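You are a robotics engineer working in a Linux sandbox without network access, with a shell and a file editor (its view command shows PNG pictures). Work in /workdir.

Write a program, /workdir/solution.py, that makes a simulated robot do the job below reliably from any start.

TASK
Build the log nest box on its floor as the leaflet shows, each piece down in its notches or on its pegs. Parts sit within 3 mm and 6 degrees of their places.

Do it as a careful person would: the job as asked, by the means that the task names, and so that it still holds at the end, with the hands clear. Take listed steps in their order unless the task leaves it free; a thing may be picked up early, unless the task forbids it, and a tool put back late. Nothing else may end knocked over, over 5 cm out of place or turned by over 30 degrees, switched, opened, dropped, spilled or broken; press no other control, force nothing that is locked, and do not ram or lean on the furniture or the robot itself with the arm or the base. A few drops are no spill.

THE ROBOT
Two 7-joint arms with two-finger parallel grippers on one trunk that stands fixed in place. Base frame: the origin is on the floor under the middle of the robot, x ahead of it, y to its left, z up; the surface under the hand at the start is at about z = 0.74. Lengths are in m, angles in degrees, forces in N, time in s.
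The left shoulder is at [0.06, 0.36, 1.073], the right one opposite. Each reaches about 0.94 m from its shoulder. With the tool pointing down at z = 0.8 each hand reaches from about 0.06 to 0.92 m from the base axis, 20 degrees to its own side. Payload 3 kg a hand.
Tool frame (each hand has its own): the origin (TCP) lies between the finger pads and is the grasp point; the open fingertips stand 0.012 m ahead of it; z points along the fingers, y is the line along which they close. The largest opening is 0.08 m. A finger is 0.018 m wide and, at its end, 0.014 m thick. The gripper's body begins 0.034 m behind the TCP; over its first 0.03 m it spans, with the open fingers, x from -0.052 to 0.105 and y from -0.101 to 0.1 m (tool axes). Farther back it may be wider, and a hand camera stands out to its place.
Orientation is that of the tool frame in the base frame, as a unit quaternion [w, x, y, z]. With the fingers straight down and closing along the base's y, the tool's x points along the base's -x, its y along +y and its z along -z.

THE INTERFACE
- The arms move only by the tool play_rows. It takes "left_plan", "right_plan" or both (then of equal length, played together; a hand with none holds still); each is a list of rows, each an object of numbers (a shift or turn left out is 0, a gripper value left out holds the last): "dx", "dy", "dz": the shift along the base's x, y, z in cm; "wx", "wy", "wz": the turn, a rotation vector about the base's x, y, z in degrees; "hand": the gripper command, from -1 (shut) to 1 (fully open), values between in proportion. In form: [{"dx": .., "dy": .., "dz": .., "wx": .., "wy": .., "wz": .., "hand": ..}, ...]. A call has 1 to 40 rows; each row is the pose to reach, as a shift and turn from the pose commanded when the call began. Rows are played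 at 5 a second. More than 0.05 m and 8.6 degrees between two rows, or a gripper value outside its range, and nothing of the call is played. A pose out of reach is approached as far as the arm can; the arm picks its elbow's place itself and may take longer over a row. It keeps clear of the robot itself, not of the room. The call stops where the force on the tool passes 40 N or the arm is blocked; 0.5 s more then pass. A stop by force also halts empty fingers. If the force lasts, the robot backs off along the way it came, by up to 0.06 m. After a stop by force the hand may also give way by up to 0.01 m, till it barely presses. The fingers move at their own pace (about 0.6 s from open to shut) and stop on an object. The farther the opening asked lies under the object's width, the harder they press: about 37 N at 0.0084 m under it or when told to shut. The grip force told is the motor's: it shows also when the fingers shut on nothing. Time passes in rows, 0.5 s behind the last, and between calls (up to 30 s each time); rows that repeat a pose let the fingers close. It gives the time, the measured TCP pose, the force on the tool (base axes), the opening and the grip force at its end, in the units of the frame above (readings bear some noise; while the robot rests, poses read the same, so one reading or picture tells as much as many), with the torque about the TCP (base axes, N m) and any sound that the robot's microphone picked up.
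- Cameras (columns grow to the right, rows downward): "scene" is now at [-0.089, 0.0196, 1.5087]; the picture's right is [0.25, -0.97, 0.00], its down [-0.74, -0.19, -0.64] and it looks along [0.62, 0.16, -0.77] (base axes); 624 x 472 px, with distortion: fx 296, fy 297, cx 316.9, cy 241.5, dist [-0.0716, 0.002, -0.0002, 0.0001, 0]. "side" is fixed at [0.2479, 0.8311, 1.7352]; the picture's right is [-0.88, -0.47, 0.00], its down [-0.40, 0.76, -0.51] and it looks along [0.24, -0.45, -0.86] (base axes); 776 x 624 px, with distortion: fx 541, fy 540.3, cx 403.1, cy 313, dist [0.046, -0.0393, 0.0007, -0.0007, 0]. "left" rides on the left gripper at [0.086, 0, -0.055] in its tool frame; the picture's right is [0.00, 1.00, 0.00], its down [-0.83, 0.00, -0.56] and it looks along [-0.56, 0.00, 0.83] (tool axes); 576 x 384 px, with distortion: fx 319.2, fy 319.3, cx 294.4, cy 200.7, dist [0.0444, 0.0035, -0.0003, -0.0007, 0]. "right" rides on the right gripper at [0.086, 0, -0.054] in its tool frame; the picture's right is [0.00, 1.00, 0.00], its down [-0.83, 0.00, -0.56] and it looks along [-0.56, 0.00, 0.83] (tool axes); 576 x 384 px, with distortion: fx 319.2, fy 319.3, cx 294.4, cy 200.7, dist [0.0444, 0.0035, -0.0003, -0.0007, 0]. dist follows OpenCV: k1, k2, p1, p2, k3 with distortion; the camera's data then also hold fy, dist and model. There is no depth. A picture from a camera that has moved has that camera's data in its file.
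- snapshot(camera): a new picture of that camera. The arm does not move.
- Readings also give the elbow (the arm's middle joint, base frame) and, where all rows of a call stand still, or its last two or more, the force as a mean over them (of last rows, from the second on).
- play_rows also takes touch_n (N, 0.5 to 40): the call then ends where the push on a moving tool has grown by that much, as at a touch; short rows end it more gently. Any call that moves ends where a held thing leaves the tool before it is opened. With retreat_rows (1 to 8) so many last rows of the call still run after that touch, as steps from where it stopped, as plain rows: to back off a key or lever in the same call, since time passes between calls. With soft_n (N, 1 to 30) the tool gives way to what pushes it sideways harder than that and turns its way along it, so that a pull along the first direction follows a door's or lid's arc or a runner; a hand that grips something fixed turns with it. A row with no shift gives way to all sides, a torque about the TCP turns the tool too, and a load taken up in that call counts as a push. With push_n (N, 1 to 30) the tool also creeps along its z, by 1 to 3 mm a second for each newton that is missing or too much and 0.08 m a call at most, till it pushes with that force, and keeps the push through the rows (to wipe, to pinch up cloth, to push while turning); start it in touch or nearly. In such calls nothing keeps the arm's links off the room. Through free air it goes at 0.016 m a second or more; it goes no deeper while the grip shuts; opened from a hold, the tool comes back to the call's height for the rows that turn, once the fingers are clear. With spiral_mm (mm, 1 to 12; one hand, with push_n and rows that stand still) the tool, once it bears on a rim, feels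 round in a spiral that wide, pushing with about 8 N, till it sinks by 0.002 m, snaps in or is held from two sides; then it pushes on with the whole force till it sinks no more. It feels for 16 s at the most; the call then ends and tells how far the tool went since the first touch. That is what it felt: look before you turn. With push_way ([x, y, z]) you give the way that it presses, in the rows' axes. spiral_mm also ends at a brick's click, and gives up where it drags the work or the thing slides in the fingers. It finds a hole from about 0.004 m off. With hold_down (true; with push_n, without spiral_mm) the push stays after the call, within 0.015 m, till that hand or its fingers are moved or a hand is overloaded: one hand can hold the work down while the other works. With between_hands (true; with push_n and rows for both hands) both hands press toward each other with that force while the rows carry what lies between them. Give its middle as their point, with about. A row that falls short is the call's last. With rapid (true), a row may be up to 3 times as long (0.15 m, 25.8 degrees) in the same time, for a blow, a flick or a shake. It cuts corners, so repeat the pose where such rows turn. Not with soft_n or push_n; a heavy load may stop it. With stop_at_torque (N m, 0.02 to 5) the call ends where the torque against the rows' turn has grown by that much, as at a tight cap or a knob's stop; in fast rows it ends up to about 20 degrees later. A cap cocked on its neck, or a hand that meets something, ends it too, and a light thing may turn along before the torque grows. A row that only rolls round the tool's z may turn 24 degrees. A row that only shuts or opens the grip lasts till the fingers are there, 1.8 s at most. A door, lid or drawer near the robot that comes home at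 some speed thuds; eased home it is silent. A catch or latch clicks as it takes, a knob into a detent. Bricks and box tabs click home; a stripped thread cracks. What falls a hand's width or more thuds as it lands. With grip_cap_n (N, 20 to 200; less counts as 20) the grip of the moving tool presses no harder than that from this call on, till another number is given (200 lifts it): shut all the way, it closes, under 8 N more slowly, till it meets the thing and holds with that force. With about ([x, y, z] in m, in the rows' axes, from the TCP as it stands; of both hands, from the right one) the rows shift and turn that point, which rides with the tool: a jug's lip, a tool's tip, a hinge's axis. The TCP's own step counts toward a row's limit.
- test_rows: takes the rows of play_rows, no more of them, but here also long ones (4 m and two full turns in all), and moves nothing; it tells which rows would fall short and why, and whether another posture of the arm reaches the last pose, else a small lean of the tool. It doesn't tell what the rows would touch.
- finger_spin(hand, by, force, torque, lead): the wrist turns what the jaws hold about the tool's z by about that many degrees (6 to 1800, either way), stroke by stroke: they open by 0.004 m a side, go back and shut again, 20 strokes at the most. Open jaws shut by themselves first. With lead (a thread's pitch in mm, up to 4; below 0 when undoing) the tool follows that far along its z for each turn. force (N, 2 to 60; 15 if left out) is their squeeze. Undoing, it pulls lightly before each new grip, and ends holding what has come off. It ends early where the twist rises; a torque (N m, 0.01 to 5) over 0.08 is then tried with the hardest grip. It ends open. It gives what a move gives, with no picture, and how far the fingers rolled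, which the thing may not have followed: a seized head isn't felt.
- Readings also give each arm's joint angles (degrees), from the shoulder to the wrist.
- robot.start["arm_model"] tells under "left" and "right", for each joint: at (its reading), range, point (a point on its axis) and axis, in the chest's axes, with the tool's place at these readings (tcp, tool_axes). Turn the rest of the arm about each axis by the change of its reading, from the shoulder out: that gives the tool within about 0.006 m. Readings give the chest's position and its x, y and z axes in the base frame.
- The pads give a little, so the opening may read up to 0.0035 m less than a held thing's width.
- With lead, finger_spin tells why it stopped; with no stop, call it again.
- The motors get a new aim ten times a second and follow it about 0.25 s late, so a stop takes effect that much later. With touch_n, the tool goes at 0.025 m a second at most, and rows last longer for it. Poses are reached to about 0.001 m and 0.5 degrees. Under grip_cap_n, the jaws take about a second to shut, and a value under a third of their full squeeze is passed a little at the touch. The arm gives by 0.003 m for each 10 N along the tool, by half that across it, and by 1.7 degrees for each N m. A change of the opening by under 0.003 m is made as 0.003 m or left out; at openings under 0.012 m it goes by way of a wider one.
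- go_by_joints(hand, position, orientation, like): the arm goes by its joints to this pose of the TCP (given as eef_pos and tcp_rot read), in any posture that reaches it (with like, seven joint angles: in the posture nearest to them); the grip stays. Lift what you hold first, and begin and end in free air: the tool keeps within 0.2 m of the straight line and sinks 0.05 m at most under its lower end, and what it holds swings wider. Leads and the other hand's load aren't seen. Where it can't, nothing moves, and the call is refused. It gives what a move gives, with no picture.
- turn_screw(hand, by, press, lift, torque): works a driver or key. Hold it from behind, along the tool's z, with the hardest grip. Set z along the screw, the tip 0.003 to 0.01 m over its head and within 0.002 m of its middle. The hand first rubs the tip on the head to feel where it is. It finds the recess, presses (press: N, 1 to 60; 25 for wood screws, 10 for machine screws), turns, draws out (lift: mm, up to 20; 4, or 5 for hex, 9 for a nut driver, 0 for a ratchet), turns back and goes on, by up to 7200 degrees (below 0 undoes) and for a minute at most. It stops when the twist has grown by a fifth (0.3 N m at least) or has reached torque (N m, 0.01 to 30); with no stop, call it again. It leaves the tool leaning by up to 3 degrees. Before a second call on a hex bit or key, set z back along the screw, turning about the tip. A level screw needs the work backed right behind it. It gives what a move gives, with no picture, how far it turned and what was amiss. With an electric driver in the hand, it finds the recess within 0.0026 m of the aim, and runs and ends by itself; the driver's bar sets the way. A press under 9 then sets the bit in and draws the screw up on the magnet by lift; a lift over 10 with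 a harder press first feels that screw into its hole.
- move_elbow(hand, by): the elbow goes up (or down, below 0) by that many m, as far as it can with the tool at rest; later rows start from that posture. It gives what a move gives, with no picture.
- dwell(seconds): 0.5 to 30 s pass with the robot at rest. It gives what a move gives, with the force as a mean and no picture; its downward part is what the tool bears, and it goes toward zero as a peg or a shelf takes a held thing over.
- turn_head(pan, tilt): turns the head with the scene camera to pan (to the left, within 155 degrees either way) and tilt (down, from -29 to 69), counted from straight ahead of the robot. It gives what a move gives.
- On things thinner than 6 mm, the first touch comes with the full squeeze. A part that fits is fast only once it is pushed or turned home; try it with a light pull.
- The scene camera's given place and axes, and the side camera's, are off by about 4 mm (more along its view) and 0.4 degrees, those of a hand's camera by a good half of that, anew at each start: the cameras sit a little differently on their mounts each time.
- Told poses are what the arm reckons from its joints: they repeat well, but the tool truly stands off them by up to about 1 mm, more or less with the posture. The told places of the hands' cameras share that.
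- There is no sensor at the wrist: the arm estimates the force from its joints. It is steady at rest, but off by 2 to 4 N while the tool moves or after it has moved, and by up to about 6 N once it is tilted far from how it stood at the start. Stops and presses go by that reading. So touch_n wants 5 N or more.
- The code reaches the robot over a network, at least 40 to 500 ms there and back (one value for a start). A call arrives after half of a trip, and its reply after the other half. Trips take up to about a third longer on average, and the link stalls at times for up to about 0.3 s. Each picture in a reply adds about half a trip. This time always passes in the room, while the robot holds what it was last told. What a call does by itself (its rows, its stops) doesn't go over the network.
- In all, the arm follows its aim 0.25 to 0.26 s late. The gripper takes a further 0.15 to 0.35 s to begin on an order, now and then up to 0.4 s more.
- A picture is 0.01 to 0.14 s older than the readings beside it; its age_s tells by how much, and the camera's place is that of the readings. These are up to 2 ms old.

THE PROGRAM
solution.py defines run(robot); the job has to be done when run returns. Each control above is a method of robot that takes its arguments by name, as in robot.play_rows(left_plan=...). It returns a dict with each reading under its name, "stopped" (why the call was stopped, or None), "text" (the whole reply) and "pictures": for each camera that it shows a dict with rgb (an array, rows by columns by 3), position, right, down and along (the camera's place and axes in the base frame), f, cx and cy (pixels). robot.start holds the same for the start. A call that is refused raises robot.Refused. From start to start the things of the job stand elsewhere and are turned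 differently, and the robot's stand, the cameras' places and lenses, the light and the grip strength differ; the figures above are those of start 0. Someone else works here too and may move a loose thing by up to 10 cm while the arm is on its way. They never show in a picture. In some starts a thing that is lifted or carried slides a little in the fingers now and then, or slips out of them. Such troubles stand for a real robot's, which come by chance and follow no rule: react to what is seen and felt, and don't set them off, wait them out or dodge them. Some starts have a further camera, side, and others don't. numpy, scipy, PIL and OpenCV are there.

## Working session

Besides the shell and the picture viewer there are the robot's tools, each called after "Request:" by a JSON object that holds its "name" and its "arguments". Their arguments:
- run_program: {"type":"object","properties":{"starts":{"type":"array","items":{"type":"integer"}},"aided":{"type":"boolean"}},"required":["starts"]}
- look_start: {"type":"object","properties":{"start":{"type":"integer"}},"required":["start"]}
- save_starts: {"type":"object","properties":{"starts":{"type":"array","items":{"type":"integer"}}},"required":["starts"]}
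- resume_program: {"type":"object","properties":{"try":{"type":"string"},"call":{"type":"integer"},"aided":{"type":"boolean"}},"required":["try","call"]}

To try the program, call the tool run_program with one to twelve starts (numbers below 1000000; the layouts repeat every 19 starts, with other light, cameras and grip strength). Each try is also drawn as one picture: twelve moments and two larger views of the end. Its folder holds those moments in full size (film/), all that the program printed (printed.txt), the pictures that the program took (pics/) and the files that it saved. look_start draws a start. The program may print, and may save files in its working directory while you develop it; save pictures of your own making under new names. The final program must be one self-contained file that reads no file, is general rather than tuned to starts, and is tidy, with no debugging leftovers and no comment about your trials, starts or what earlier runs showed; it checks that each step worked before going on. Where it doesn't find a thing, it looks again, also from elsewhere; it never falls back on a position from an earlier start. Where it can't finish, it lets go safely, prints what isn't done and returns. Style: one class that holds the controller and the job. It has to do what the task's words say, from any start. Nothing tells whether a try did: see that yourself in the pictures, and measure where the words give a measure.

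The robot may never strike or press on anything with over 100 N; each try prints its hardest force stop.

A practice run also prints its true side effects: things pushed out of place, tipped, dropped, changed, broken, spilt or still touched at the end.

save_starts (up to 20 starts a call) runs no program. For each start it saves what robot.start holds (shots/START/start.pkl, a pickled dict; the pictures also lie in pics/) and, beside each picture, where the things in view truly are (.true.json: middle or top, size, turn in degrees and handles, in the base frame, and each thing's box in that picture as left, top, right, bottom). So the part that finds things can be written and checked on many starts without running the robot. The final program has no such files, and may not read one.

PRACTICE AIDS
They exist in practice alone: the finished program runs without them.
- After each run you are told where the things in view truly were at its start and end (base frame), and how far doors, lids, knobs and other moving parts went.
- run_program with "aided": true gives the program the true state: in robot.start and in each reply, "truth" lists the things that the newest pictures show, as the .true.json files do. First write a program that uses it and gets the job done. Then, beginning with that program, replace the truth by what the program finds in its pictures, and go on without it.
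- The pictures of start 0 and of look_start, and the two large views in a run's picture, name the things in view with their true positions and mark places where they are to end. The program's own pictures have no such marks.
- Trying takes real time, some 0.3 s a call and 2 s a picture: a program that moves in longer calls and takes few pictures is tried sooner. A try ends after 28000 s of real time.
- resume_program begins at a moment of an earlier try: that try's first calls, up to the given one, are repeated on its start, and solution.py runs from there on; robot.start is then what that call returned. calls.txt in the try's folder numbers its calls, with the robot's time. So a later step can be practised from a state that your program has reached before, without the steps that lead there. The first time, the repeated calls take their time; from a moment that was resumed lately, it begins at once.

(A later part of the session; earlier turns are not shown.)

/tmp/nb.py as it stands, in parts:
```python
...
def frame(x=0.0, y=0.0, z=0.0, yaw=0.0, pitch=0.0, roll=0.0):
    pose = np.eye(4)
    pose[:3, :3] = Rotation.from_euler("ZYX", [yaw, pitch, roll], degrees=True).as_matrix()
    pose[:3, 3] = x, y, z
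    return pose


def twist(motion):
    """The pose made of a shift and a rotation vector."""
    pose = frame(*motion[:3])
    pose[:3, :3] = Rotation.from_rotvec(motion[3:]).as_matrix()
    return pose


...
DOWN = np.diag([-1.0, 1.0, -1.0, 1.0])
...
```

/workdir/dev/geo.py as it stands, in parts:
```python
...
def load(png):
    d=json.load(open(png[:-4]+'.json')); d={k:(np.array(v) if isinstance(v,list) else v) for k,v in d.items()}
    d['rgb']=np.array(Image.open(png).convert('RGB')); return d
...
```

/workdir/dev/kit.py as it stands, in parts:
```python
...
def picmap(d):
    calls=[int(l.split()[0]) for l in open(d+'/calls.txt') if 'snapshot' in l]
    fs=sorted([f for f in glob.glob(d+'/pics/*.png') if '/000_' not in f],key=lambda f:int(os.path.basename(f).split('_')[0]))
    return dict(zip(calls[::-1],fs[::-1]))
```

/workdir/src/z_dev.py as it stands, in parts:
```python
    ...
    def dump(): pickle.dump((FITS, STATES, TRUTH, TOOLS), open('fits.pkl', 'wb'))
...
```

```bash
cd /workdir; cat src/c_arm.py src/d_job.py src/z_dev.py
```

```text
# ---------------------------------------------------------------- the hand and its ways to hold a part

DOWN = np.diag([-1.0, 1.0, -1.0, 1.0])
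WRIST_BACK, WRIST_ASIDE, ARM_LENGTH = 0.207, 0.088, 0.714
WIDTHS = {"long log": 22, "short log": 22, "ridge": 22, "gable": 22, "roof": 14, "chimney": 20}
# kind: height of the grasp point over the part's origin, and its shifts towards the hand's camera (mm)
GRASPS = {"long log": (4.5, (18, 30, 4, 40, -15, -35)), "short log": (4.5, (3, 14, 24, -12, -24)),
          "ridge": (4.5, (18, 30, 4, 40, -15, -35)), "gable": (51, (0,)), "roof": (19.5, (0, 15, -15, 28)),
          "chimney": (22, (0,))}


@cache
def turns(kind):
    """The turns about its own upright that leave a part looking the same."""
    return [frame(yaw=yaw) for yaw in range(0, 360, 30 if kind == "chimney" else 180)]


def hand_boxes(shut, opening):
    """The hand as columns along the tool's z (mm): from x, to x, from |y|, to |y|, and how far ahead each reaches."""
    inner, outer = shut / 2, opening / 2
    return np.array([(-9, 9, inner, outer + 14, 12), (-10, 10, inner, outer + 20, -7), (-11, 11, inner, outer + 27, -14),
                     (-35, 35, -1, 104, -31), (-55, -30, -1, 21, -42), (30, 116, -1, 21, -41), (-98, 98, -1, 98, -102)])


def gap_to(cloud, tool, boxes):
    """The least distance (mm, 40 at most) between the hand's columns and the cloud."""
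    local = apply(inv(tool), cloud) / MM
    local = local[(abs(local[:, :2]) < 160).all(1) & (local[:, 2] < boxes[:, 4].max() + 40)]
    x, y, z = local[:, :1], abs(local[:, 1:2]), local[:, 2:]
    x0, x1, y0, y1, ahead = boxes.T
    return np.maximum.reduce([x0 - x, x - x1, np.where(y0 < 0, -99, y0 - y), y - y1, z - ahead]).min(initial=40)


def gap_to_table(tool, boxes):
    corners = np.array([(x, y, b[4]) for b in boxes for x in b[:2] for y in (b[3], -b[3])]) * MM
    return (apply(tool, corners)[:, 2].min() - TABLE) / MM


@cache
def grips(kind):
    """Ways to hold a part, the plainest first. Each has the tool's pose in the part's frame.

    A rough grip takes a log by its end or off its flat sides: it serves to fetch the log, not to build with.
    """
    height, shifts = GRASPS[kind]
    rolls, ends = [(0, 0)], ()
    if kind in ("long log", "short log", "ridge"):
        rolls += [(side * roll, rise) for side in (-1, 1) for roll, rise in ((7, 1.5), (12, 3), (16, 5), (20, 7))]
        end = SHAPES[kind].high[0] / MM - 9
        ends = (end - 18, 18 - end, end, -end)
    found = []
    for (rank, shift), pitch, (roll, rise) in product(enumerate(shifts + ends), (0, 12, -12, 22, 32), rolls):
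        lean = frame(-shift * MM, 0, 0 if roll else height * MM, roll=roll) @ frame(pitch=pitch)
        back = (height if roll else 0) + rise + 9 * np.tan(np.radians(abs(pitch))) - 12 * (1 / np.cos(np.radians(pitch)) - 1)
        pose = lean @ frame(z=back * MM) @ DOWN
        if gap_to(SHAPES[kind].cloud, pose, hand_boxes(WIDTHS[kind] + 12, WIDTHS[kind] + 12)) > 0.8:
            cost = 0.4 * rank + abs(pitch) / 8 + abs(roll) / 2
            found.append(Record(pose=pose, cost=cost, rough=bool(roll or shift in ends)))
    return sorted(found, key=lambda grip: grip.cost)


def backed(tool, distance):
    return tool @ frame(z=-distance * MM)


def raised(pose, distance):
    return frame(z=distance * MM) @ pose


# ---------------------------------------------------------------- the controller and the job

# outward bearing, radius and lean of the hand for the overview; it also waits at the first
LOOKOUTS = ((42, 0.38, 16), (0, 0.38, 24), (-46, 0.4, 20), (-34, 0.67, 8), (-12, 0.67, 8), (10, 0.67, 8), (32, 0.67, 8))
ON_TABLE = spread(8, 8, 0.4, 0.05, 0.05, 4)
HOUSE = spread(2, 2, 0.6, 0.08, 0.08, 0.7)
IN_HAND = spread(5, 0.4, 2, 0.7, 3, 0.4)
SLIDE = spread(8, 0.4, 4, 0.5, 6, 0.4)
IN_PLACE = spread(2, 2, 3, 2, 2, 1.5)


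class NestBoxBuilder:
    """Finds the parts, and builds them up piece by piece. What goes amiss raises a RuntimeError and is tried anew."""

    def __init__(self, robot):
        self.robot = robot
        self.readings = robot.start
        arms = robot.start["arm_model"]
        self.shoulders = {h: np.add(robot.start["chest position"], arms[h]["point"][0]) for h in HANDS}
        self.wrist_middles = {h: np.mean(arms[h]["range"][6]) * np.sign(arms[h]["axis"][6][2]) for h in HANDS}
        self.mounts = {hand: np.eye(4) for hand in HANDS}
        self.house = []
        self.loose = []
        self.fixtures = []
        self.ground = None
        self.held = None
        self.reaching = None

    # ------------------------------------------------------------ moving

    def tool(self, hand):
        pose = frame(*self.readings[hand + "_eef_pos"])
        pose[:3, :3] = Rotation.from_quat(np.roll(self.readings[hand + "_tcp_rot"], -1)).as_matrix()
        return pose

    def width(self, hand):
        return self.readings[hand + "_width"] / MM

    def polar(self, hand, tool):
        """A tool pose seen from the shoulder: bearing, radius, height, twist against the bearing, and two leans."""
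        x, y, _ = tool[:3, 3] - self.shoulders[hand]
        bearing, middle = np.degrees(np.arctan2(y, x)), self.wrist_middles[hand]
        turned = tool @ DOWN
        yaw = np.degrees(np.arctan2(turned[1, 0] - turned[0, 1], turned[0, 0] + turned[1, 1]))
        lean = np.degrees(untwist(frame(yaw=-yaw) @ turned)[3:5])
        return np.array([bearing, np.hypot(x, y), tool[2, 3], (yaw - bearing - middle + 180) % 360 - 180 + middle, *lean])

    def from_polar(self, hand, polar):
        bearing, radius, z, yaw, *lean = polar
        return (frame(*self.shoulders[hand][:2], z, bearing) @ frame(radius, yaw=yaw)
                @ twist(np.r_[0, 0, 0, np.radians(lean), 0]) @ DOWN)

    def strain(self, hand, tool):
        """How awkward a pose is for the arm; infinite out of reach."""
        x, y, z = apply(inv(tool), self.shoulders[hand])
        stretch = np.hypot(np.hypot(x, y) - WRIST_ASIDE, z + WRIST_BACK)
        if stretch > ARM_LENGTH - 0.004:
            return np.inf
        yaw = self.polar(hand, tool)[3]
        if abs(yaw - self.wrist_middles[hand]) > 152:
            return np.inf
        return 0.03 / (ARM_LENGTH - stretch) + max(0.25 - stretch, 0) * 80 + (yaw / 130) ** 2

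    def arm_gap(self, hand, tool, cloud):
        """The least distance (mm) between the cloud and the forearm, which keeps above the line from wrist to shoulder."""
        wrist = apply(tool, np.array([0, 0, -WRIST_BACK]))
        arm, tall = self.shoulders[hand] - wrist, cloud[cloud[:, 2] > wrist[2] - 0.13] - wrist
        return norm(tall - np.outer(np.clip(tall @ arm / (arm @ arm), 0, 1), arm), axis=1).min(initial=1) / MM - 80

    def rows(self, hand, poses, opening=None):
        start, rows, last = self.tool(hand), [], np.zeros(3)
        for pose in poses:
            turn = Rotation.from_matrix(pose[:3, :3] @ start[:3, :3].T).as_rotvec(degrees=True)
            last = min(turn, turn * (1 - 360 / max(norm(turn), 1e-9)), key=lambda way: norm(way - last))
            row = dict(zip(("dx", "dy", "dz", "wx", "wy", "wz"), np.r_[(pose - start)[:3, 3] * 100, last].tolist()))
            rows.append(row if opening is None else {**row, "hand": float(np.clip(opening / 40 - 1, -1, 1))})
        return {hand + "_plan": rows}

    def play(self, hand, poses, opening=None, **options):
        """Plays the poses, and tells whether they were played to the end."""
        poses = [*poses, poses[-1]]
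        for chunk in np.array_split(poses, -(-len(poses) // 40)):
            self.readings = self.robot.play_rows(**self.rows(hand, chunk, opening), **options)
            if self.held and self.held.hand == hand and self.width(hand) < WIDTHS[self.held.part.kind] - 6:
                kind, self.held = self.held.part.kind, None
                raise RuntimeError(f"the {kind} left the fingers")
            if self.readings["stopped"]:
                return False
        return True

    def move(self, hand, goal):
        """Moves straight to the goal."""
        start = self.tool(hand)
        length, angle = apart(start, goal)
        count = int(max(length / 0.03, angle / 6)) + 1
        poses = [start @ twist(untwist(inv(start) @ goal) * (k + 1) / count) for k in range(count)]
        if not self.play(hand, poses) or apart(self.tool(hand), goal)[0] > 3 * MM:
            raise RuntimeError(f"the {hand} hand did not get where it should")

    def withdraw(self, hand):
        """Draws the hand back along its fingers, gently at first."""
        self.play(hand, [backed(self.tool(hand), way) for way in (3, 9, 18, 32, 52, 74, 90)])
        self.reaching = None

    def set_fingers(self, hand, opening):
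        self.play(hand, [self.tool(hand)] * 2, opening)

    def scene(self):
        return self.house + self.loose + self.fixtures

    def route(self, hand, start, goal, load=None):
        """Poses that lead over everything, swinging about the shoulder; None if there is no clear way."""
        cloud = cloud_of(without(self.scene(), load and load.part))
        boxes = hand_boxes(0, 50)
        if load:
            local = apply(inv(load.grip), load.part.shape.cloud) / MM
            boxes = np.vstack([boxes, (local[:, 0].min(), local[:, 0].max(), -1, abs(local[:, 1]).max(), local[:, 2].max())])
        a, b = self.polar(hand, start), self.polar(hand, goal)
        wanted = min(28, *(gap_to(cloud, pose, boxes) - 2 for pose in (start, goal)))
        ways = sorted(product(np.arange(0, 0.25, 0.03), (1, 0.62, 0.5, 0.38)), key=lambda way: way[0] + 0.25 * (1 - way[1]))
        for rise, radius in ways:
            nodes = np.array([a, a, a, b, b, b])
            nodes[1:5, 2] = np.maximum(nodes[1:5, 2], min(a[2], b[2]) + rise)
            nodes[2:4, 1] = np.minimum(nodes[2:4, 1], radius)
            poses = []
            for one, other in zip(nodes, nodes[1:]):
                way = abs(other - one)
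                length = norm([np.radians(way[0]) * max(one[1], other[1]), way[1], way[2]])
                count = int(np.ceil(max(length / 0.042, norm([abs((other - one)[[0, 3]].sum()), *way[4:]]) / 7)))
                poses += [self.from_polar(hand, one + (other - one) * (k + 1) / count) for k in range(count)]
            if all(gap_to(cloud, pose, boxes) >= wanted and self.arm_gap(hand, pose, cloud) > 0
                   and gap_to_table(pose, boxes) > 10 for pose in poses):
                return poses or [goal]
        return None

    def travel(self, hand, goal, opening=None):
        load = self.held if self.held and self.held.hand == hand else None
        poses = self.route(hand, self.tool(hand), goal, load)
        if poses is None:
            raise RuntimeError(f"no clear way for the {hand} hand")
        if not self.play(hand, poses, opening):
            raise RuntimeError(f"the {hand} hand was stopped on its way ({self.readings['stopped']})")
        if apart(self.tool(hand), goal)[0] > 3 * MM:
            self.move(hand, goal)

    def park(self, hand):
        outward = np.sign(self.shoulders[hand][1])
        goal = self.from_polar(hand, (42 * outward, 0.38, TABLE + 0.34, 0, 0, 16))
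        if apart(self.tool(hand), goal)[0] > 0.01:
            self.travel(hand, goal, 80)

    # ------------------------------------------------------------ looking

    def look(self, hand):
        picture = self.robot.snapshot(camera=hand)["pictures"][hand]
        view = make_view(picture, hand, self.tool(hand), self.width(hand) * MM)
        view.pose = view.told @ self.mounts[hand]
        return view

    def overview(self):
        """Pictures of the whole table from both hands."""
        views = []
        for hand, other in (HANDS, HANDS[::-1]):
            self.park(other)
            outward = np.sign(self.shoulders[hand][1])
            for bearing, radius, lean in LOOKOUTS:
                self.travel(hand, self.from_polar(hand, (bearing * outward, radius, TABLE + 0.34, 0, 0, lean)), 80)
                views.append(self.look(hand))
        self.park(hand)
        for view in views:
            view.colours = colours(view)
        return views


# ======== development hook (not part of the final program)
def run(robot):
    import pickle, time, traceback, os
    from collections import Counter
    LOG = open('log.txt', 'w'); FITS = []; N = [0]; T = [0.0]; STATES = []; TRUTH = {}; TOOLS = {}
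    def log(*a):
        print('[%d %.0fs]' % (N[0], T[0]), *a, file=LOG, flush=True)
    class Proxy:
        start = robot.start
        Refused = robot.Refused
        def __getattr__(s, name):
            def call(**k):
                N[0] += 1
                o = getattr(robot, name)(**k)
                T[0] = o.get('time', T[0])
                if name == 'test_rows':
                    if any('fall short' in q for q in o): log('TEST', o['text'][:300])
                elif name != 'snapshot':
                    h = 'left' if 'left_plan' in k or k.get('hand') == 'left' else 'right'
                    TOOLS[N[0]] = (h, o[h + '_eef_pos'], o[h + '_tcp_rot'], o[h + '_width'], o[h + '_force'])
                    if o['stopped'] or 'sound' in o['text'].lower() or 'heard' in o['text'].lower(): log('STOP', h, o['stopped'], o[h + '_eef_pos'], o[h + '_force'], o[h + '_width'], {q: v for q, v in o.items() if 'sound' in q or 'hear' in q})
                    if o[h + '_elbow'][2] < 1.05: log('low elbow', h, o[h + '_elbow'])
                elif 'truth' in o: TRUTH[N[0]] = o['truth']
                return o
            return call
    g = globals()
    def tw(T): return np.array2string(untwist(T) * [1e3, 1e3, 1e3, 57.3, 57.3, 57.3], precision=1, suppress_small=True, max_line_width=200)
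    def state(s): return {k: ([(p.kind, p.pose.copy()) for p in v] if k in ('house', 'loose', 'fixtures') else np.packbits(v > 0) if k == 'ground' else dict(v)) for k, v in vars(s).items() if k in ('house', 'loose', 'fixtures', 'ground', 'mounts') and v is not None}
    def dump(): pickle.dump((FITS, STATES, TRUTH, TOOLS), open('fits.pkl', 'wb'))
    real_fit = fit
    def my_fit(views, bodies, scene, radii, mounts=None):
        before = [b[0][0].pose.copy() for b in bodies]
        real_fit(views, bodies, scene, radii, mounts)
        if mounts: log('mounts', *(tw(m) for m in mounts.values()))
        if len(views) == 1 and views[0].light.shape[0] > 300:
            FITS.append((views[0].n, views[0].hand, views[0].pose, views[0].width, [(p.kind, p.pose.copy()) for p in (scene + [q for b in bodies for q in b[0] if all(q is not r for r in scene)])], before))
            for (parts, sp), b in zip(bodies, before):
                sa = np.array([agreement(views, p, scene) for p in parts])
                log('   fit', parts[0].kind, tw(inv(b) @ parts[0].pose), 'like %.2f' % likeness(views, parts[0], scene), 'agr %.2f amt %d' % (sa[:, 0] @ sa[:, 1] / (sa[:, 1].sum() + 1e-6), sa[:, 1].sum()))
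    g['fit'] = my_fit
    real_search = search
    def my_search(views, part, *a):
        b = part.pose.copy(); r = real_search(views, part, *a); log('   search', part.kind, tw(inv(b) @ part.pose), 'score %.2f' % r); return r
    g['search'] = my_search
    class Dev(NestBoxBuilder):
        def look(s, hand):
            v = super().look(hand); v.n = N[0]; v.width = s.width(hand); return v
        def survey(s):
            n = N[0]
            try: super().survey()
            finally:
                log('survey from', n, 'house', len(s.house) - 1, dict(Counter(p.kind for p in s.loose)), np.sort([getattr(p, 'likeness', 1) for p in s.loose])[:4].round(2))
        def plan_next(s):
            if DEV_SURVEYS and len(s.house) in DEV_SURVEYS and s.forced:
                DEV_SURVEYS.remove(len(s.house)); s.survey()
            STATES.append((N[0], state(s))); dump()
            t = time.process_time(); plan, b = super().plan_next()
            log('== step', len(s.house), 'build' if b else 'ASIDE', plan.hand, plan.part.kind, plan.part.pose[:2, 3].round(3), 'cost %.1f open %d' % (plan.cost, plan.opening), 'grip', tw(plan.grip @ DOWN), '%.0fs' % (time.process_time() - t))
            return plan, b
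        def lower(s, goal, *a):
            h = s.held.hand; f0 = np.array(s.readings[h + '_force']); r = super().lower(goal, *a)
            log('   lower short %.2f' % r, 'dF', (s.readings[h + '_force'] - f0).round(1), 'w', s.readings[h + '_width'], 'err', tw(inv(goal) @ s.tool(h) @ inv(s.held.grip))); return r
    job = Dev(Proxy()); t0 = time.time()
    job.forced = int(abs(robot.start['left_eef_pos'][0]) * 1e4) % 2
    import builtins
    g['print'] = lambda *a, **k: builtins.print(*a, **k) if k else (log('PRINT', *a), builtins.print('[%d]' % N[0], *a))
    try: job.build()
    except Exception: log(traceback.format_exc()); builtins.print(traceback.format_exc()[-300:])
    dump()
    builtins.print('built', len(job.house) - 1, 'real %.0f' % (time.time() - t0))


DEV_SURVEYS = [4, 13, 17, 20]
```

```bash
cd /workdir; cat src/e_job.py
```

```text
    def survey(self):
        """Finds the table, the leaflet, the house and the loose parts anew."""
        views = self.overview()
        self.ground = find_ground(views)
        self.fixtures = [find_leaflet(views, self.ground)]
        guesses = [part for part in candidates(views, SECTIONS, 0.45) if self.ground[cells(part.pose[:3, 3])]]
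        first = not self.house
        if first:
            likeliest = []
            for part in guesses:
                if len(likeliest) < 14 and not overlaps(part, likeliest):
                    likeliest.append(part)
            fit(views, [([part], ON_TABLE) for part in likeliest], self.fixtures, (6, 5, 4, 3, 2, 2), self.mounts)
        self.find_house(views, [part.pose for part in guesses if part.kind == "floor"])
        self.find_loose(views, [part for part in guesses if part.kind != "floor"])
        if first:
            self.calibrate(views)

    def calibrate(self, views):
        """Finds how each camera truly sits on its hand, with close views from two sides."""
        for hand, other in (HANDS[::-1], HANDS):
            self.park(other)
            middle = self.shoulders[hand][:2] * [1, 0.6] + [0.42, 0]
            spot = min((part.pose[:2, 3] for part in self.house + self.loose), key=lambda at: norm(at - middle))
            for yaw in (-80, 80):
                self.travel(hand, frame(*spot, TABLE + 0.15, yaw) @ frame(pitch=8) @ DOWN, 80)
                views.append(self.look(hand))
        bodies = [([part], ON_TABLE) for part in self.house + self.loose]
        fit(views, bodies, self.scene(), (8, 5, 3, 2, 2, 2), self.mounts)

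    def house_at(self, pose, count):
        """The floor, lying flat at that place, with so many pieces on it."""
        floor = resting("floor", *pose[:2, 3], heading(pose))
        return [make_part("floor", floor)] + [make_part(kind, floor @ place) for kind, place in STEPS[:count]]

    def find_house(self, views, poses):
        for pose in [part.pose for part in self.house[:1]] + poses:
            if self.house and pose[:3, 0] @ self.house[0].pose[:3, 0] < 0:
                pose = pose @ frame(yaw=180)
            house = self.house_at(pose, len(self.house[1:]))
            near = best_views(views, house[0])
            fit(near, [(house, ON_TABLE)], house + self.fixtures, (8, 6, 4, 3, 2))
            if likeness(near, house[0], house + self.fixtures) > 0.65:
                self.house = house
                return
        raise RuntimeError("the floor was not found")

    def find_loose(self, views, guesses):
        bars = ("long log", "short log", "gable")
        self.loose = []
        for guess in guesses:
            if overlaps(guess, self.scene()):
                continue
            near = best_views(views, guess)
            options = [make_part(kind, resting(kind, *guess.pose[:2, 3], heading(guess.pose)))
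                       for kind in (bars if guess.kind in bars else [guess.kind])]
            for part in options:
                fit(near, [([part], ON_TABLE)], self.scene(), (8, 6, 4, 3, 2))
                part.likeness = likeness(near, part, self.scene())
            best = max(options, key=lambda part: part.likeness)
            if best.likeness > 0.72 and not overlaps(best, self.scene()):
                self.loose.append(best)
        for part in self.loose:
            if part.kind == "long log" and self.has_peg(views, part):
                part.kind, part.shape = "ridge", SHAPES["ridge"]

    def has_peg(self, views, log):
        ridge = make_part("ridge", log.pose)
        return agreement(views, ridge, without(self.scene(), log), ridge.shape.points[:, 2] > 12.5 * MM)[0] > 0.6

    # ------------------------------------------------------------ planning

    def berth(self, hand, tool, kind, cloud):
        """What it costs to have the hand there with a part between its fingers, and the opening that suits best."""
        strain, best = self.strain(hand, tool), (np.inf, None)
        if strain < np.inf and self.arm_gap(hand, tool, cloud) > 0:
            for play in (1.5, 2.5, 3.5, 5, 8):
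                boxes = hand_boxes(WIDTHS[kind], WIDTHS[kind] + 2 * play)
                gap = gap_to(cloud, tool, boxes)
                if gap <= 0 or gap_to_table(tool, boxes) < 0.4:
                    break
                best = min(best, (strain + 6 / (gap + 0.5) + 4 / play, WIDTHS[kind] + 2 * play))
        return best

    def holds(self, part, obstacles, hands=HANDS, rough=False):
        """Ways to take a part up, the plainest grips first."""
        cloud = cloud_of([other for other in without(obstacles, part) if distance(other, part) < 0.45])
        for grip, turn, hand in product(grips(part.kind), turns(part.kind), hands):
            if grip.rough == rough:
                cost, opening = self.berth(hand, part.pose @ turn @ grip.pose, part.kind, cloud)
                if opening:
                    yield Record(part=part, hand=hand, turn=turn, grip=grip.pose, opening=opening, cost=grip.cost + cost)

    def effort(self, part, obstacles, hands=HANDS):
        """The cost of the best way to take a part up."""
        return min((hold.cost for hold in islice(self.holds(part, obstacles, hands), 12)), default=99)

    def carries(self, holds, goal):
        """The plans that take a part from one of these holds to the goal."""
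        cloud = cloud_of(without(self.scene(), holds[0].part)) if holds else None
        for hold in holds:
            for turn in turns(hold.part.kind):
                cost, opening = self.berth(hold.hand, goal @ turn @ hold.grip, hold.part.kind, cloud)
                if opening:
                    yield Record(**{**vars(hold), "cost": hold.cost + cost}, goal=goal @ turn, release=opening)

    def first_workable(self, plans):
        """The cheapest of the plans whose whole way is clear and within the arm's reach."""
        for plan in sorted(plans, key=lambda plan: plan.cost)[:25]:
            self.park(HANDS[plan.hand == "left"])
            take, put = plan.part.pose @ plan.turn @ plan.grip, plan.goal @ plan.grip
            there = self.route(plan.hand, self.tool(plan.hand), backed(take, 90))
            across = self.route(plan.hand, backed(take, 90), plan.goal @ frame(z=0.07) @ plan.grip, plan)
            if there and across:
                poses = there[::-5][::-1] + [take] + across[::5] + across[-1:] + [put]
                if not any("fall short" in key for key in self.robot.test_rows(**self.rows(plan.hand, poses))):
                    return plan
        return None

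    def free_spots(self, part, obstacles):
        """Poses on the open table for a part, roomy and near ones first."""
        free = cv2.erode(self.ground.astype(np.uint8), np.ones((31, 31)))
        free[cells(cloud_of(obstacles))] = 0
        room = cv2.distanceTransform(free, cv2.DIST_L2, 5) * CELL
        wanted = 0.12 if part.kind == "gable" else 0.05
        places, spots = GRID[::12, ::12].reshape(-1, 2), []
        way = norm(places - part.pose[:2, 3], axis=1) + norm(places - self.house[0].pose[:2, 3], axis=1)
        for yaw in range(0, 180, 180 if part.kind == "chimney" else 30):
            footprint = apply(frame(yaw=yaw), part.shape.cloud[::7])[:, :2]
            gap = room[cells(places[:, None] + footprint)].min(0)
            spots += [(way[i] - 15 * min(gap[i], wanted), *places[i], yaw) for i in np.flatnonzero(gap > 0.022)]
        return (resting(part.kind, *spot[1:]) for spot in sorted(spots))

    def plan_aside(self, part, rough=False):
        """A plan that moves a part to where the hand nearer the house can take it at ease till the end."""
        builder = min(HANDS, key=lambda hand: norm((self.shoulders[hand] - self.house[0].pose[:3, 3])[:2]))
        obstacles = self.house_at(self.house[0].pose, len(STEPS)) + without(self.loose, part) + self.fixtures
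        holds = sorted(islice(self.holds(part, self.scene(), rough=rough), 30), key=lambda hold: hold.cost)[:6]
        plans = []
        for spot in self.free_spots(part, obstacles) if holds else ():
            if 0.32 < norm((spot[:3, 3] - self.shoulders[builder])[:2]) < 0.74:
                options = list(self.carries(holds, spot))
                if options and self.effort(make_part(part.kind, spot), obstacles, [builder]) < 2.5:
                    plans.append(options)
            if len(plans) == 4:
                break
        return self.first_workable(sum(plans, []))

    def plan_next(self):
        """The next thing to do: a plan, and whether it builds. Else it fetches a part or clears one away."""
        kind, place = STEPS[len(self.house) - 1]
        floor = self.house[0]
        grown = self.house + [make_part(kind, floor.pose @ place)] + self.fixtures
        hemmed = [part for part in self.loose
                  if distance(part, floor) < 0.3 and self.effort(part, grown) > self.effort(part, self.fixtures) + 3]
        parts = [part for part in hemmed if part.kind == kind][:1] or [part for part in self.loose if part.kind == kind]
        if not parts:
            raise RuntimeError(f"no {kind} was found")
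        for part in without(hemmed, *parts):
            if plan := self.plan_aside(part):
                return plan, False

        house, plans = cKDTree(cloud_of([floor])), []
        for part in parts:
            for plan in self.carries(list(islice(self.holds(part, self.scene()), 16)), floor.pose @ place):
                plan.cost += 15 * min(house.query(part.pose[:3, 3])[0], 0.16)
                plans.append(plan)
        if plan := self.first_workable([plan for plan in plans if plan.cost < 16]):
            return plan, True

        blockers = [other for part in parts for other in without(self.loose, part) if distance(part, other) < 0.2
                    and self.effort(part, self.scene()) > self.effort(part, without(self.scene(), other)) + 4]
        for part, rough in [(part, False) for part in blockers + parts] + [(part, True) for part in parts]:
            if plan := self.plan_aside(part, rough):
                return plan, False
        raise RuntimeError(f"no hand can get at a {kind}")

    # ------------------------------------------------------------ handling

    def pick(self, plan):
        hand, part = plan.hand, plan.part
        part.pose = part.pose @ plan.turn
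        self.travel(hand, backed(part.pose @ plan.grip, 90), plan.opening)
        views = [self.look(hand)]
        fit(views, [([part], ON_TABLE)], self.scene(), (10, 7, 5, 3, 2, 2))
        if likeness(views, part, self.scene()) < 0.6:
            raise RuntimeError(f"the {part.kind} is no longer where it was")
        for other in without(self.loose, part):
            share, amount = agreement([shrunk(views[0])], other, self.scene())
            if amount > 30 and share < 0.35:
                raise RuntimeError(f"a {other.kind} is no longer where it was")
        tool, self.reaching = part.pose @ plan.grip, plan
        if not self.play(hand, [backed(tool, way) for way in range(85, -1, -5)], touch_n=8):
            raise RuntimeError(f"the fingers met something beside the {part.kind}")
        self.set_fingers(hand, 0)
        if not -2.5 < self.width(hand) - WIDTHS[part.kind] < 2.5:
            raise RuntimeError(f"the fingers did not close on the {part.kind}")
        self.loose = without(self.loose, part)
        self.held = plan
        self.withdraw(hand)

    def sight(self):
        """Measures, in one picture, how the held part sits in the fingers and where the house stands."""
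        hand, part = self.held.hand, self.held.part
        views = [self.look(hand)]
        part.pose = self.tool(hand) @ inv(self.held.grip)
        if part.kind == "chimney":
            fit(views, [([part], IN_HAND)], [], (16, 10, 6, 4, 3, 2))
        else:
            search([shrunk(views[0])], part, [], SLIDE, IN_HAND, 24)
        self.house = self.house_at(self.house[0].pose, len(self.house) - 1)
        fit(views, [(self.house, HOUSE)], self.scene() + [part], (8, 5, 3, 2, 2))
        self.held.grip = inv(part.pose) @ self.tool(hand)
        return views

    def house_stands(self, views):
        """Whether the pictures bear out the house."""
        scene = self.scene() + ([self.held.part] if self.held else [])
        shares, amounts = np.transpose([agreement(views, piece, scene) for piece in self.house])
        return shares @ amounts >= 0.35 * (amounts.sum() - 20)

    def lower(self, goal, start=20):
        """Brings the held part down onto the goal by touch, and tells how many mm it stays short."""
        hand = self.held.hand
        heights = [*range(start, 20, -5), 20, 19, 17, *range(15, 0, -2), -0.3]
        self.reaching = self.held
        self.play(hand, [goal @ frame(z=height * MM) @ self.held.grip for height in heights], touch_n=8)
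        return (inv(goal) @ self.tool(hand) @ inv(self.held.grip))[2, 3] / MM

    def release(self, opening):
        """Lets go and draws the hand back."""
        hand, self.held = self.held.hand, None
        self.set_fingers(hand, opening)
        self.withdraw(hand)

    def set_down(self, plan):
        hand, part = plan.hand, plan.part
        self.travel(hand, raised(plan.goal, 70) @ self.held.grip)
        self.sight()
        self.move(hand, raised(plan.goal, 45) @ self.held.grip)
        self.lower(plan.goal, 40)
        self.release(plan.release)
        part.pose = plan.goal
        self.loose.append(part)
        views = [self.look(hand)]
        fit(views, [([part], ON_TABLE)], self.scene(), (12, 8, 5, 3, 2, 2))
        if likeness(views, part, self.scene()) < 0.6:
            raise RuntimeError(f"the {part.kind} does not lie where it was put")

    def build_in(self, plan):
        hand, part = plan.hand, plan.part
        place = inv(self.house[0].pose) @ plan.goal

        def over(height):
            return self.house[0].pose @ place @ frame(z=height * MM) @ self.held.grip

        self.travel(hand, over(70))
        if not self.house_stands(self.sight()):
            raise RuntimeError("the house is no longer as it was")
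        for _ in range(3):
            self.move(hand, over(22))
            self.sight()
            if self.lower(self.house[0].pose @ place) < 3:
                break
        else:
            raise RuntimeError(f"the {part.kind} does not go down")
        self.release(plan.release)
        views = [self.look(hand)]
        part.pose = self.house[0].pose @ place
        fit(views, [(self.house, HOUSE), ([part], IN_PLACE)], self.scene() + [part], (10, 7, 5, 3, 2, 2))
        off, angle = apart(part.pose, self.house[0].pose @ place)
        if off > 6 * MM or angle > 6 or likeness(views, part, self.scene()) < 0.5:
            raise RuntimeError(f"the {part.kind} does not sit in its place")
        self.house = self.house_at(self.house[0].pose, len(self.house))

    def clear_hands(self):
        """Draws back a hand that is down among the parts, and puts what is still held on the table."""
        if self.reaching:
            if not self.held:
                self.set_fingers(self.reaching.hand, self.reaching.opening)
            self.withdraw(self.reaching.hand)
        if self.held:
            hand, part = self.held.hand, self.held.part
            part.pose = self.tool(hand) @ inv(self.held.grip)
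            for spot in self.free_spots(part, self.scene()):
                for plan in self.carries([self.held], spot):
                    if plan.cost < self.held.cost + 4 and self.route(hand, self.tool(hand), raised(plan.goal, 70) @ plan.grip, plan):
                        return self.set_down(plan)

    # ------------------------------------------------------------ the job

    def build(self):
        troubles, sure = 0, False
        while len(self.house) <= len(STEPS) and troubles < 4:
            try:
                if not sure:
                    self.clear_hands()
                    self.survey()
                    sure = True
                plan, builds = self.plan_next()
                self.pick(plan)
                if builds:
                    self.build_in(plan)
                    troubles = 0
                else:
                    self.set_down(plan)
            except (RuntimeError, self.robot.Refused) as trouble:
                print(f"Step {len(self.house)}: {trouble}.")
                troubles, sure = troubles + 1, False
        self.clear_hands()
        for hand in HANDS:
            self.park(hand)


def run(robot):
    NestBoxBuilder(robot).build()
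```

```bash
cd /workdir; cat dev/kit.py dev/t6.py dev/slides.py dev/t4.py dev/ov.py; ls runs runs/010 runs/010/* | head -60; df -h . | tail -1
```

```text
import sys,glob,json,pickle,time,os
import numpy as np, cv2
from PIL import Image
sys.path.insert(0,'/workdir/dev')
from geo import load
G={'__name__':'nb'}
open('/tmp/nb.py','w').write(''.join(open(f).read() for f in sorted(glob.glob('/workdir/src/[a-y]_*.py')))); exec(compile(open('/tmp/nb.py').read(),'/tmp/nb.py','exec'),G)
globals().update({k:v for k,v in G.items() if not k.startswith('__')})
CAMT=np.eye(4); CAMT[:3,:3]=np.array([[0,1,0],[-.829,0,-.559],[-.559,0,.829]]).T; CAMT[:3,3]=[.086,0,-.055]
def loadview(png,width=0.08):
    d=load(png); T=np.eye(4); T[:3]=np.transpose([d[k] for k in('right','down','along','position')])
    return make_view(d,'left' if 'left' in png else 'right',T@inv(CAMT),width)
COL={'floor':(255,0,255),'long log':(0,255,255),'short log':(0,0,255),'gable':(255,0,0),'ridge':(0,255,0),'roof':(255,255,0),'chimney':(255,255,255),'leaflet':(255,0,255)}
def overlay(view,parts,k=2,scene=None):
    im=cv2.resize(view.rgb,None,fx=k,fy=k,interpolation=cv2.INTER_CUBIC)
    for p in parts:
        i=outline(view,p,scene or parts)
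        for u in project(view,apply(p.pose,p.shape.points[i])): cv2.circle(im,tuple(np.round(((u+.5)*k-.5)*8).astype(int)),6,COL[p.kind],-1,cv2.LINE_AA,3)
    return im
def tile(ims,cols,out,scale=1):
    ims=list(ims)
    while len(ims)%cols: ims.append(0*ims[0])
    M=np.vstack([np.hstack(ims[i:i+cols]) for i in range(0,len(ims),cols)])
    Image.fromarray(cv2.resize(M,None,fx=scale,fy=scale,interpolation=cv2.INTER_AREA)).save(out)
def yawof(T): return np.degrees(np.arctan2(T[1,0],T[0,0]))
def desc(p): return '%s %.1f %.1f %.1f y%.1f'%(p.kind,*(p.pose[:3,3]*1e3),yawof(p.pose))
def picmap(d):
    calls=[int(l.split()[0]) for l in open(d+'/calls.txt') if 'snapshot' in l]
    fs=sorted([f for f in glob.glob(d+'/pics/*.png') if '/000_' not in f],key=lambda f:int(os.path.basename(f).split('_')[0]))
    return dict(zip(calls[::-1],fs[::-1]))
# in-hand: collect local minima, compare scores
from kit import *
import copy
def shrunk(v,k):
    w=copy.copy(v); w.light=cv2.resize(cv2.GaussianBlur(v.light,(0,0),0.25*k),None,fx=1/k,fy=1/k,interpolation=cv2.INTER_AREA); w.free=cv2.resize(v.free,None,fx=1/k,fy=1/k,interpolation=cv2.INTER_NEAREST)
    w.focal=v.focal/k; w.centre=(v.centre+.5)/k-.5; return w
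def cases(dirs):
  for d in dirs:
    F,S,*_=pickle.load(open(d+"/fits.pkl","rb")); PM=picmap(d)
    for n,h,pose,w,scene,before in F:
        if len(before)!=2 or w>23 or (w>15.5 and scene[-1][0]=='roof'): continue
        v=loadview(PM[n],w*1e-3); v.pose=pose; P=[make_part(*p) for p in scene]
        yield d[-1]+':%d'%n,v,P,v.told@inv(CAMT)
if __name__=='__main__':
  rng=np.random.default_rng(0); OUT=[]
  for name,v,P,tool in cases(['runs/009_start0','runs/009_start1']):
    part=P[-1]; true=part.pose.copy(); v2=shrunk(v,2); v4=shrunk(v,4); poses=[true]
    for k in range(60):
        off=frame(rng.normal()*8e-3,0,rng.normal()*3e-3,pitch=rng.normal()*5)
        part.pose=tool@off@inv(tool)@true
        fit([v4],[([part],spread(10,.4,5,.5,8,.4))],[],(8,6,4,3)); fit([v2],[([part],IN_HAND)],[],(4,3,2,2))
        poses.append(part.pose)
    OUT.append(poses)
    e=np.array([abs(untwist(inv(true)@p))[[0,2,4]]*[1e3,1e3,57.3] for p in poses[1:]]); ok=(e<[1.5,2.5,2]).all(1)
    print(name,part.kind,ok.sum(),end='; ')
  pickle.dump(OUT,open('/tmp/minima.pkl','wb'))
import sys; sys.path.insert(0,'dev')
from kit import *
import re
for d in sys.argv[1:]:
    F,S,TR,TO=pickle.load(open(d+'/fits.pkl','rb')); out=[]
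    steps=[(int(m[1]),np.array(m[2].split(),float)) for m in re.finditer(r'\[(\d+) \d+s\] == step.*grip \[([^\]]*)\]',open(d+'/log.txt').read())]
    for n,h,pose,w,scene,before in F:
        if w>23 or n not in TR or 'log' not in scene[-1][0] or n>420: continue
        k=max(q for q in TO if q<n and TO[q][0]==h); tool=frame(*TO[k][1]); tool[:3,:3]=Rotation.from_quat(np.roll(TO[k][2],-1)).as_matrix()
        g=[s for s in steps if s[0]<n][-1][1]; nominal=tool@inv(twist(g/[1e3,1e3,1e3,57.3,57.3,57.3])@DOWN)
        th=TR[n]; th=th['things'] if isinstance(th,dict) and 'things' in th else th
        if isinstance(th,dict): th=sum((v['things'] if isinstance(v,dict) else v for v in th.values()),[])
        t=min(th,key=lambda t:norm(t['centre']-nominal[:3,3]))
        if norm(t['centre']-nominal[:3,3])>.025 or t['centre'][2]<.78: continue
        sl=apply(inv(nominal),np.array(t['centre']))*1e3; er=apply(inv(scene[-1][1]),np.array(t['centre']))*1e3
        out.append((n,*sl,t['tilt'],*er))
    o=np.array(out); print(d,len(o),'slide med',np.median(o[:,1:5],0).round(1),'err med',np.median(o[:,5:],0).round(1),'sd',o[:,5:].std(0).round(1))
    m=np.median(o,0)
    for r in o:
        if (abs(r-m)[1:]>[2,1.6,2,1.5,2,1.6,2.5]).any(): print('    ',int(r[0]),'slide',r[1:4].round(1),'tilt',r[4],'err',r[5:].round(1))
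# offline: identification on saved overviews, then the planner with a fake robot
from kit import *
class Fake:
    def __init__(s,st): s.start=pickle.load(open(f'shots/{st}/start.pkl','rb'))
    def test_rows(s,**k): return {}
def surveyed(s,run='007'):
    f=f'/tmp/sv{s}.pkl'; job=NestBoxBuilder(Fake(s))
    if not os.path.exists(f):
        views=[loadview(f) for f in sorted(glob.glob(f'runs/{run}_start{s}/pics/*.png')) if '000_' not in f][:14]
        for v in views: v.colours=colours(v)
        job.overview=lambda:views; job.calibrate=lambda v:0
        job.survey()
        pickle.dump(([(p.kind,p.pose) for p in job.scene()],job.ground),open(f,'wb'))
        print('likeness',np.round([p.likeness for p in job.loose],2))
    P,job.ground=pickle.load(open(f,'rb')); P=[make_part(*p) for p in P]; job.house,job.loose,job.fixtures=P[:1],P[1:-1],P[-1:]
    def park(h):
        T=job.from_polar(h,(42*np.sign(job.shoulders[h][1]),.38,1.08,0,0,16)); job.readings[h+'_eef_pos']=T[:3,3]; job.readings[h+'_tcp_rot']=np.roll(Rotation.from_matrix(T[:3,:3]).as_quat(),1)
    job.park=park; park('left'); park('right')
    return job
if __name__=='__main__':
  from collections import Counter
  for s in map(int,sys.argv[1:]):
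    job=surveyed(s); print('==',s,dict(Counter(p.kind for p in job.loose))); t0=time.time(); out=[]
    while len(job.house)<=len(STEPS):
        try: plan,b=job.plan_next()
        except RuntimeError as e: print('FAIL',e); break
        p=plan.part; e=Rotation.from_matrix((plan.grip@DOWN)[:3,:3]).as_euler('XYZ',degrees=True)
        out.append('%s%s %s c%.1f o%d%s'%('' if b else 'ASIDE(%.2f,%.2f) '%tuple(plan.goal[:2,3]),plan.hand[0],p.kind[:5],plan.cost,plan.opening,' r%dp%d'%(round(e[0]),round(e[1])) if abs(e).max()>1 else ''))
        if b: job.loose=without(job.loose,p); job.house=job.house_at(job.house[0].pose,len(job.house))
        else: p.pose=plan.goal
        if len(out)>35: break
    print('; '.join(out),'| t %.0f'%(time.time()-t0))
# overlays of logged fits: ov.py rundir n n n ...
from kit import *
d=sys.argv[1]; F,S,*_=pickle.load(open(d+"/fits.pkl","rb")); ims=[]; PM=picmap(d); ns=[int(a) for a in sys.argv[2:]]
for n in ns:
    f=[f for f in F if f[0]==n]
    if not f: ims.append(cv2.resize(load(PM[n])['rgb'],(1152,768))); continue
    n,h,pose,w,scene,before=f[-1]; v=loadview(PM[n],w*1e-3); v.pose=pose
    im=overlay(v,[make_part(*p) for p in scene],2); cv2.putText(im,str(n),(10,30),0,1,(255,255,255),2); ims.append(im)
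tile(ims,min(len(ns),2 if len(ns)<5 else 3),'v/a.png',0.75 if len(ns)<5 else .55)
runs:
002_start7
003_start0
004_start0
005_start0
005_start1
005_start2
005_start3
005_start4
005_start5
005_start6
005_start7
005_start8
005_start9
006_start0
007_start0
007_start18
007_start2
007_start3
007_start5
007_start8
008_start0
009_start0
009_start1
010_start1
010_start2
010_start3
010_start4
010_start5
010_start6
010_start7
010_start8
011_start11
011_start13
011_start14
011_start7
/dev/vda        252G  2.2G   80G   3% /ls: cannot access 'runs/010': No such file or directory
ls: cannot access 'runs/010/*': No such file or directory
```

```bash
cd /workdir; cat > dev/t7.py <<'EOF'
# in-hand cases with truth -> /tmp/inhand.pkl
import sys; sys.path.insert(0,'dev')
from kit import *
import re
def things(th):
    th=th['things'] if isinstance(th,dict) and 'things' in th else th
    if isinstance(th,dict): th=sum((v['things'] if isinstance(v,dict) else v for v in th.values()),[])
    return th
def toolat(TO,n,h):
    k=max(q for q in TO if q<n and TO[q][0]==h); tool=frame(*TO[k][1]); tool[:3,:3]=Rotation.from_quat(np.roll(TO[k][2],-1)).as_matrix(); return tool
if __name__=='__main__':
  OUT=[]
  for d in sys.argv[1:]:
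    F,S,TR,TO=pickle.load(open(d+'/fits.pkl','rb')); PM=picmap(d)
    steps=[(int(m[1]),m[2],np.array(m[3].split(),float)) for m in re.finditer(r'\[(\d+) \d+s\] == step \d+ \w+ \w+ ([a-z ]+) \[.*grip \[([^\]]*)\]',open(d+'/log.txt').read())]
    for n,h,pose,w,scene,before in F:
        if w>23 or n not in TR or n>520 or (w>15.5 and scene[-1][0]=='roof'): continue
        tool=toolat(TO,n,h); _,kind,g=[s for s in steps if s[0]<n][-1]
        if kind!=scene[-1][0]: continue
        nominal=tool@inv(twist(g/[1e3,1e3,1e3,57.3,57.3,57.3])@DOWN)
        t=min(things(TR[n]),key=lambda t:norm(t['centre']-nominal[:3,3]))
        ok='log' in kind and norm(t['centre']-nominal[:3,3])<.025 and t['centre'][2]>.78
        OUT.append(dict(name='%s:%d'%(d[-1],n),png=PM[n],w=w,pose=pose,kind=kind,g=g,nominal=nominal,fitted=scene[-1][1],true=np.array(t['centre']) if ok else None,tilt=t['tilt'],tool=tool))
  pickle.dump(OUT,open('/tmp/inhand.pkl','wb'))
  from collections import Counter
  print(Counter((o['kind'],o['true'] is not None,round(o['g'][0]),round(o['g'][4])) for o in OUT))
EOF
python3 dev/t7.py runs/010_start?; python3 dev/slides.py runs/010_start? 2>&1 | head -70
```

```text
Counter({('long log', True, -18, 0): 100, ('short log', True, -3, 0): 76, ('roof', False, 0, 0): 17, ('gable', False, 0, 0): 16, ('chimney', False, 0, 0): 12, ('ridge', False, -18, 0): 8, ('short log', True, -24, 0): 4, ('long log', True, 15, 0): 4, ('long log', False, -18, 0): 2, ('short log', True, -24, -12): 2, ('roof', False, -28, -12): 2, ('long log', True, -30, 0): 2, ('long log', True, -85, 0): 2, ('long log', True, -18, 12): 2, ('short log', True, -14, 0): 2, ('long log', True, -18, -12): 2})
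runs/010_start1 24 slide med [ 0.1 -0.   0.4  0.5] err med [-0.5 -0.5 -0.5] sd [0.5 0.6 0.5]
     272 slide [0.4 0.5 0.4] tilt 1.0 err [ 0.1  1.5 -1.3]
runs/010_start2 19 slide med [-1.1  0.2 -0.3  0. ] err med [-0.3  0.3 -0.8] sd [0.9 0.5 0.8]
     190 slide [-1.1 -0.  -0.3] tilt 0.0 err [-0.4  0.2 -3.9]
     205 slide [ 0.5 -0.3  0.5] tilt 3.0 err [ 0.9  0.2 -0.8]
     207 slide [ 1.2  0.6 -0.2] tilt 2.0 err [ 1.3  1.3 -1.7]
     219 slide [ 1.1  0.2 -1. ] tilt 0.0 err [ 1.5  0.5 -0.9]
runs/010_start3 28 slide med [ 0.5  0.2 -0.4  1. ] err med [-0.2 -0.5 -0.5] sd [2.5 0.3 0.9]
     50 slide [-1.7  0.3 -0.5] tilt 1.0 err [-0.3 -0.7 -0.5]
     113 slide [-0.2  0.3 -2.6] tilt 1.0 err [ 0.5 -0.2  0. ]
     179 slide [-1.7  0.6 -0.5] tilt 0.0 err [-0.6 -0.4 -0.7]
     206 slide [ 2.9  0.2 -0.5] tilt 0.0 err [-12.5  -0.5  -3.4]
     208 slide [ 2.6  0.9 -0.5] tilt 2.0 err [-0.7 -0.5 -1.5]
     293 slide [-1.5  0.5 -0.6] tilt 0.0 err [-2.1  0.  -0.5]
     306 slide [ 3.2  0.1 -0.4] tilt 0.0 err [-0.4 -0.7 -2.3]
     322 slide [-2.   0.6 -0.4] tilt 0.0 err [-0.6 -0.2 -1.5]
runs/010_start4 28 slide med [ 0.  -0.  -0.3  0. ] err med [ 0.6 -0.5 -0.4] sd [0.9 0.6 1.3]
     48 slide [ 0.5  0.3 -0.5] tilt 1.0 err [ 0.6 -0.5 -6.3]
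     50 slide [0.3 0.1 0.1] tilt 2.0 err [-0.  -1.  -0.3]
     77 slide [-0.7 -0.8 -1. ] tilt 1.0 err [-1.4 -1.7  0.1]
     79 slide [-0.4  0.4 -0.7] tilt 2.0 err [-1.4 -0.6  0.5]
     92 slide [ 2.4 -0.3 -0.7] tilt 0.0 err [ 1.6 -0.2 -0.7]
     94 slide [ 2.1  0.1 -0.4] tilt 0.0 err [ 1.5  0.6 -1.2]
     193 slide [-0.9 -0.7  0.5] tilt 1.0 err [-1.5 -1.4 -0.3]
     206 slide [ 2.3  0.  -0.3] tilt 0.0 err [ 1.9  0.4 -1.3]
runs/010_start5 29 slide med [0.5 0.5 0.  0. ] err med [ 0.2 -0.4 -0.1] sd [1.  0.5 0.6]
     64 slide [-1.6  1.1  0. ] tilt 0.0 err [-0.2 -0.2  0.2]
     77 slide [-1.2 -0.   2.1] tilt 0.0 err [-2.  -0.3  0.4]
     79 slide [-1.2 -0.8  2.2] tilt 1.0 err [-1.9 -1.   0.1]
     93 slide [-2.  -0.6  0.5] tilt 0.0 err [-2.  -1.1  0.4]
     122 slide [1.2 0.5 0.2] tilt 2.0 err [ 0.3 -0.8 -0.1]
     151 slide [-1.7 -0.6 -0.5] tilt 0.0 err [-1.7 -0.8 -0.9]
     207 slide [-2.5 -0.7 -2.4] tilt 2.0 err [-1.4 -0.8 -1.7]
     209 slide [-1.6 -0.7 -2. ] tilt 1.0 err [-0.8 -1.1 -0.5]
     224 slide [2.6 0.6 0.9] tilt 0.0 err [ 0.6 -0.6  0.1]
     236 slide [ 1.8  1.4 -0.7] tilt 2.0 err [-0.3  0.4  0.1]
runs/010_start6 16 slide med [-0.7  0.  -0.5  0.5] err med [-0.6 -0.6 -0.9] sd [0.4 0.7 0.4]
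     159 slide [-0.7 -0.2 -0.5] tilt 3.0 err [-0.4 -1.1 -1.1]
runs/010_start7 32 slide med [ 0.1  0.1 -0.3  0. ] err med [-0.4 -0.2 -0.4] sd [0.8 0.4 1.6]
     48 slide [ 1.5  0.5 -2.4] tilt 3.0 err [-0.2 -0.1 -0.2]
     113 slide [-1.5 -0.8 -3.3] tilt 0.0 err [-0.7 -0.4  0.1]
     115 slide [-0.7 -0.5 -2.9] tilt 1.0 err [-0.  -0.1 -0.3]
     141 slide [ 2.1  0.2 -0.2] tilt 0.0 err [-0.3 -0.4 -0.3]
     207 slide [-0.4  0.7  3.3] tilt 2.0 err [-1.8 -0.1  5.1]
     220 slide [-1.2  0.1 -2.7] tilt 3.0 err [-1.4 -0.3 -0.2]
     222 slide [-0.2  0.7 -2.9] tilt 1.0 err [-0.7 -0.2 -0.3]
     278 slide [ 0.7  0.4 -1.1] tilt 5.0 err [ 1.  -0.1 -0.5]
     307 slide [ 2.1  0.5 -0.7] tilt 0.0 err [-0.2  0.8 -0.7]
     334 slide [-0.7 -0.7 -0.5] tilt 0.0 err [ 2.5 -0.5 -6.9]
runs/010_start8 20 slide med [ 0.4  0.1 -0.2  1. ] err med [ 0.9 -0.3 -0.4] sd [7.3 0.5 2.1]
     101 slide [-1.7  0.3 -1.5] tilt 1.0 err [ 0.2 -0.7 -0.7]
     197 slide [ 0.6  0.2 -0.9] tilt 0.0 err [19.6 -0.4 -1.5]
     199 slide [ 0.6  0.2 -0.5] tilt 0.0 err [19.1 -0.3 -4. ]
     202 slide [ 1.   0.3 -0.2] tilt 2.0 err [19.1 -0.2 -6.1]
     205 slide [ 0.3 -0.4 -0.6] tilt 2.0 err [17.9 -0.4 -7.3]
```

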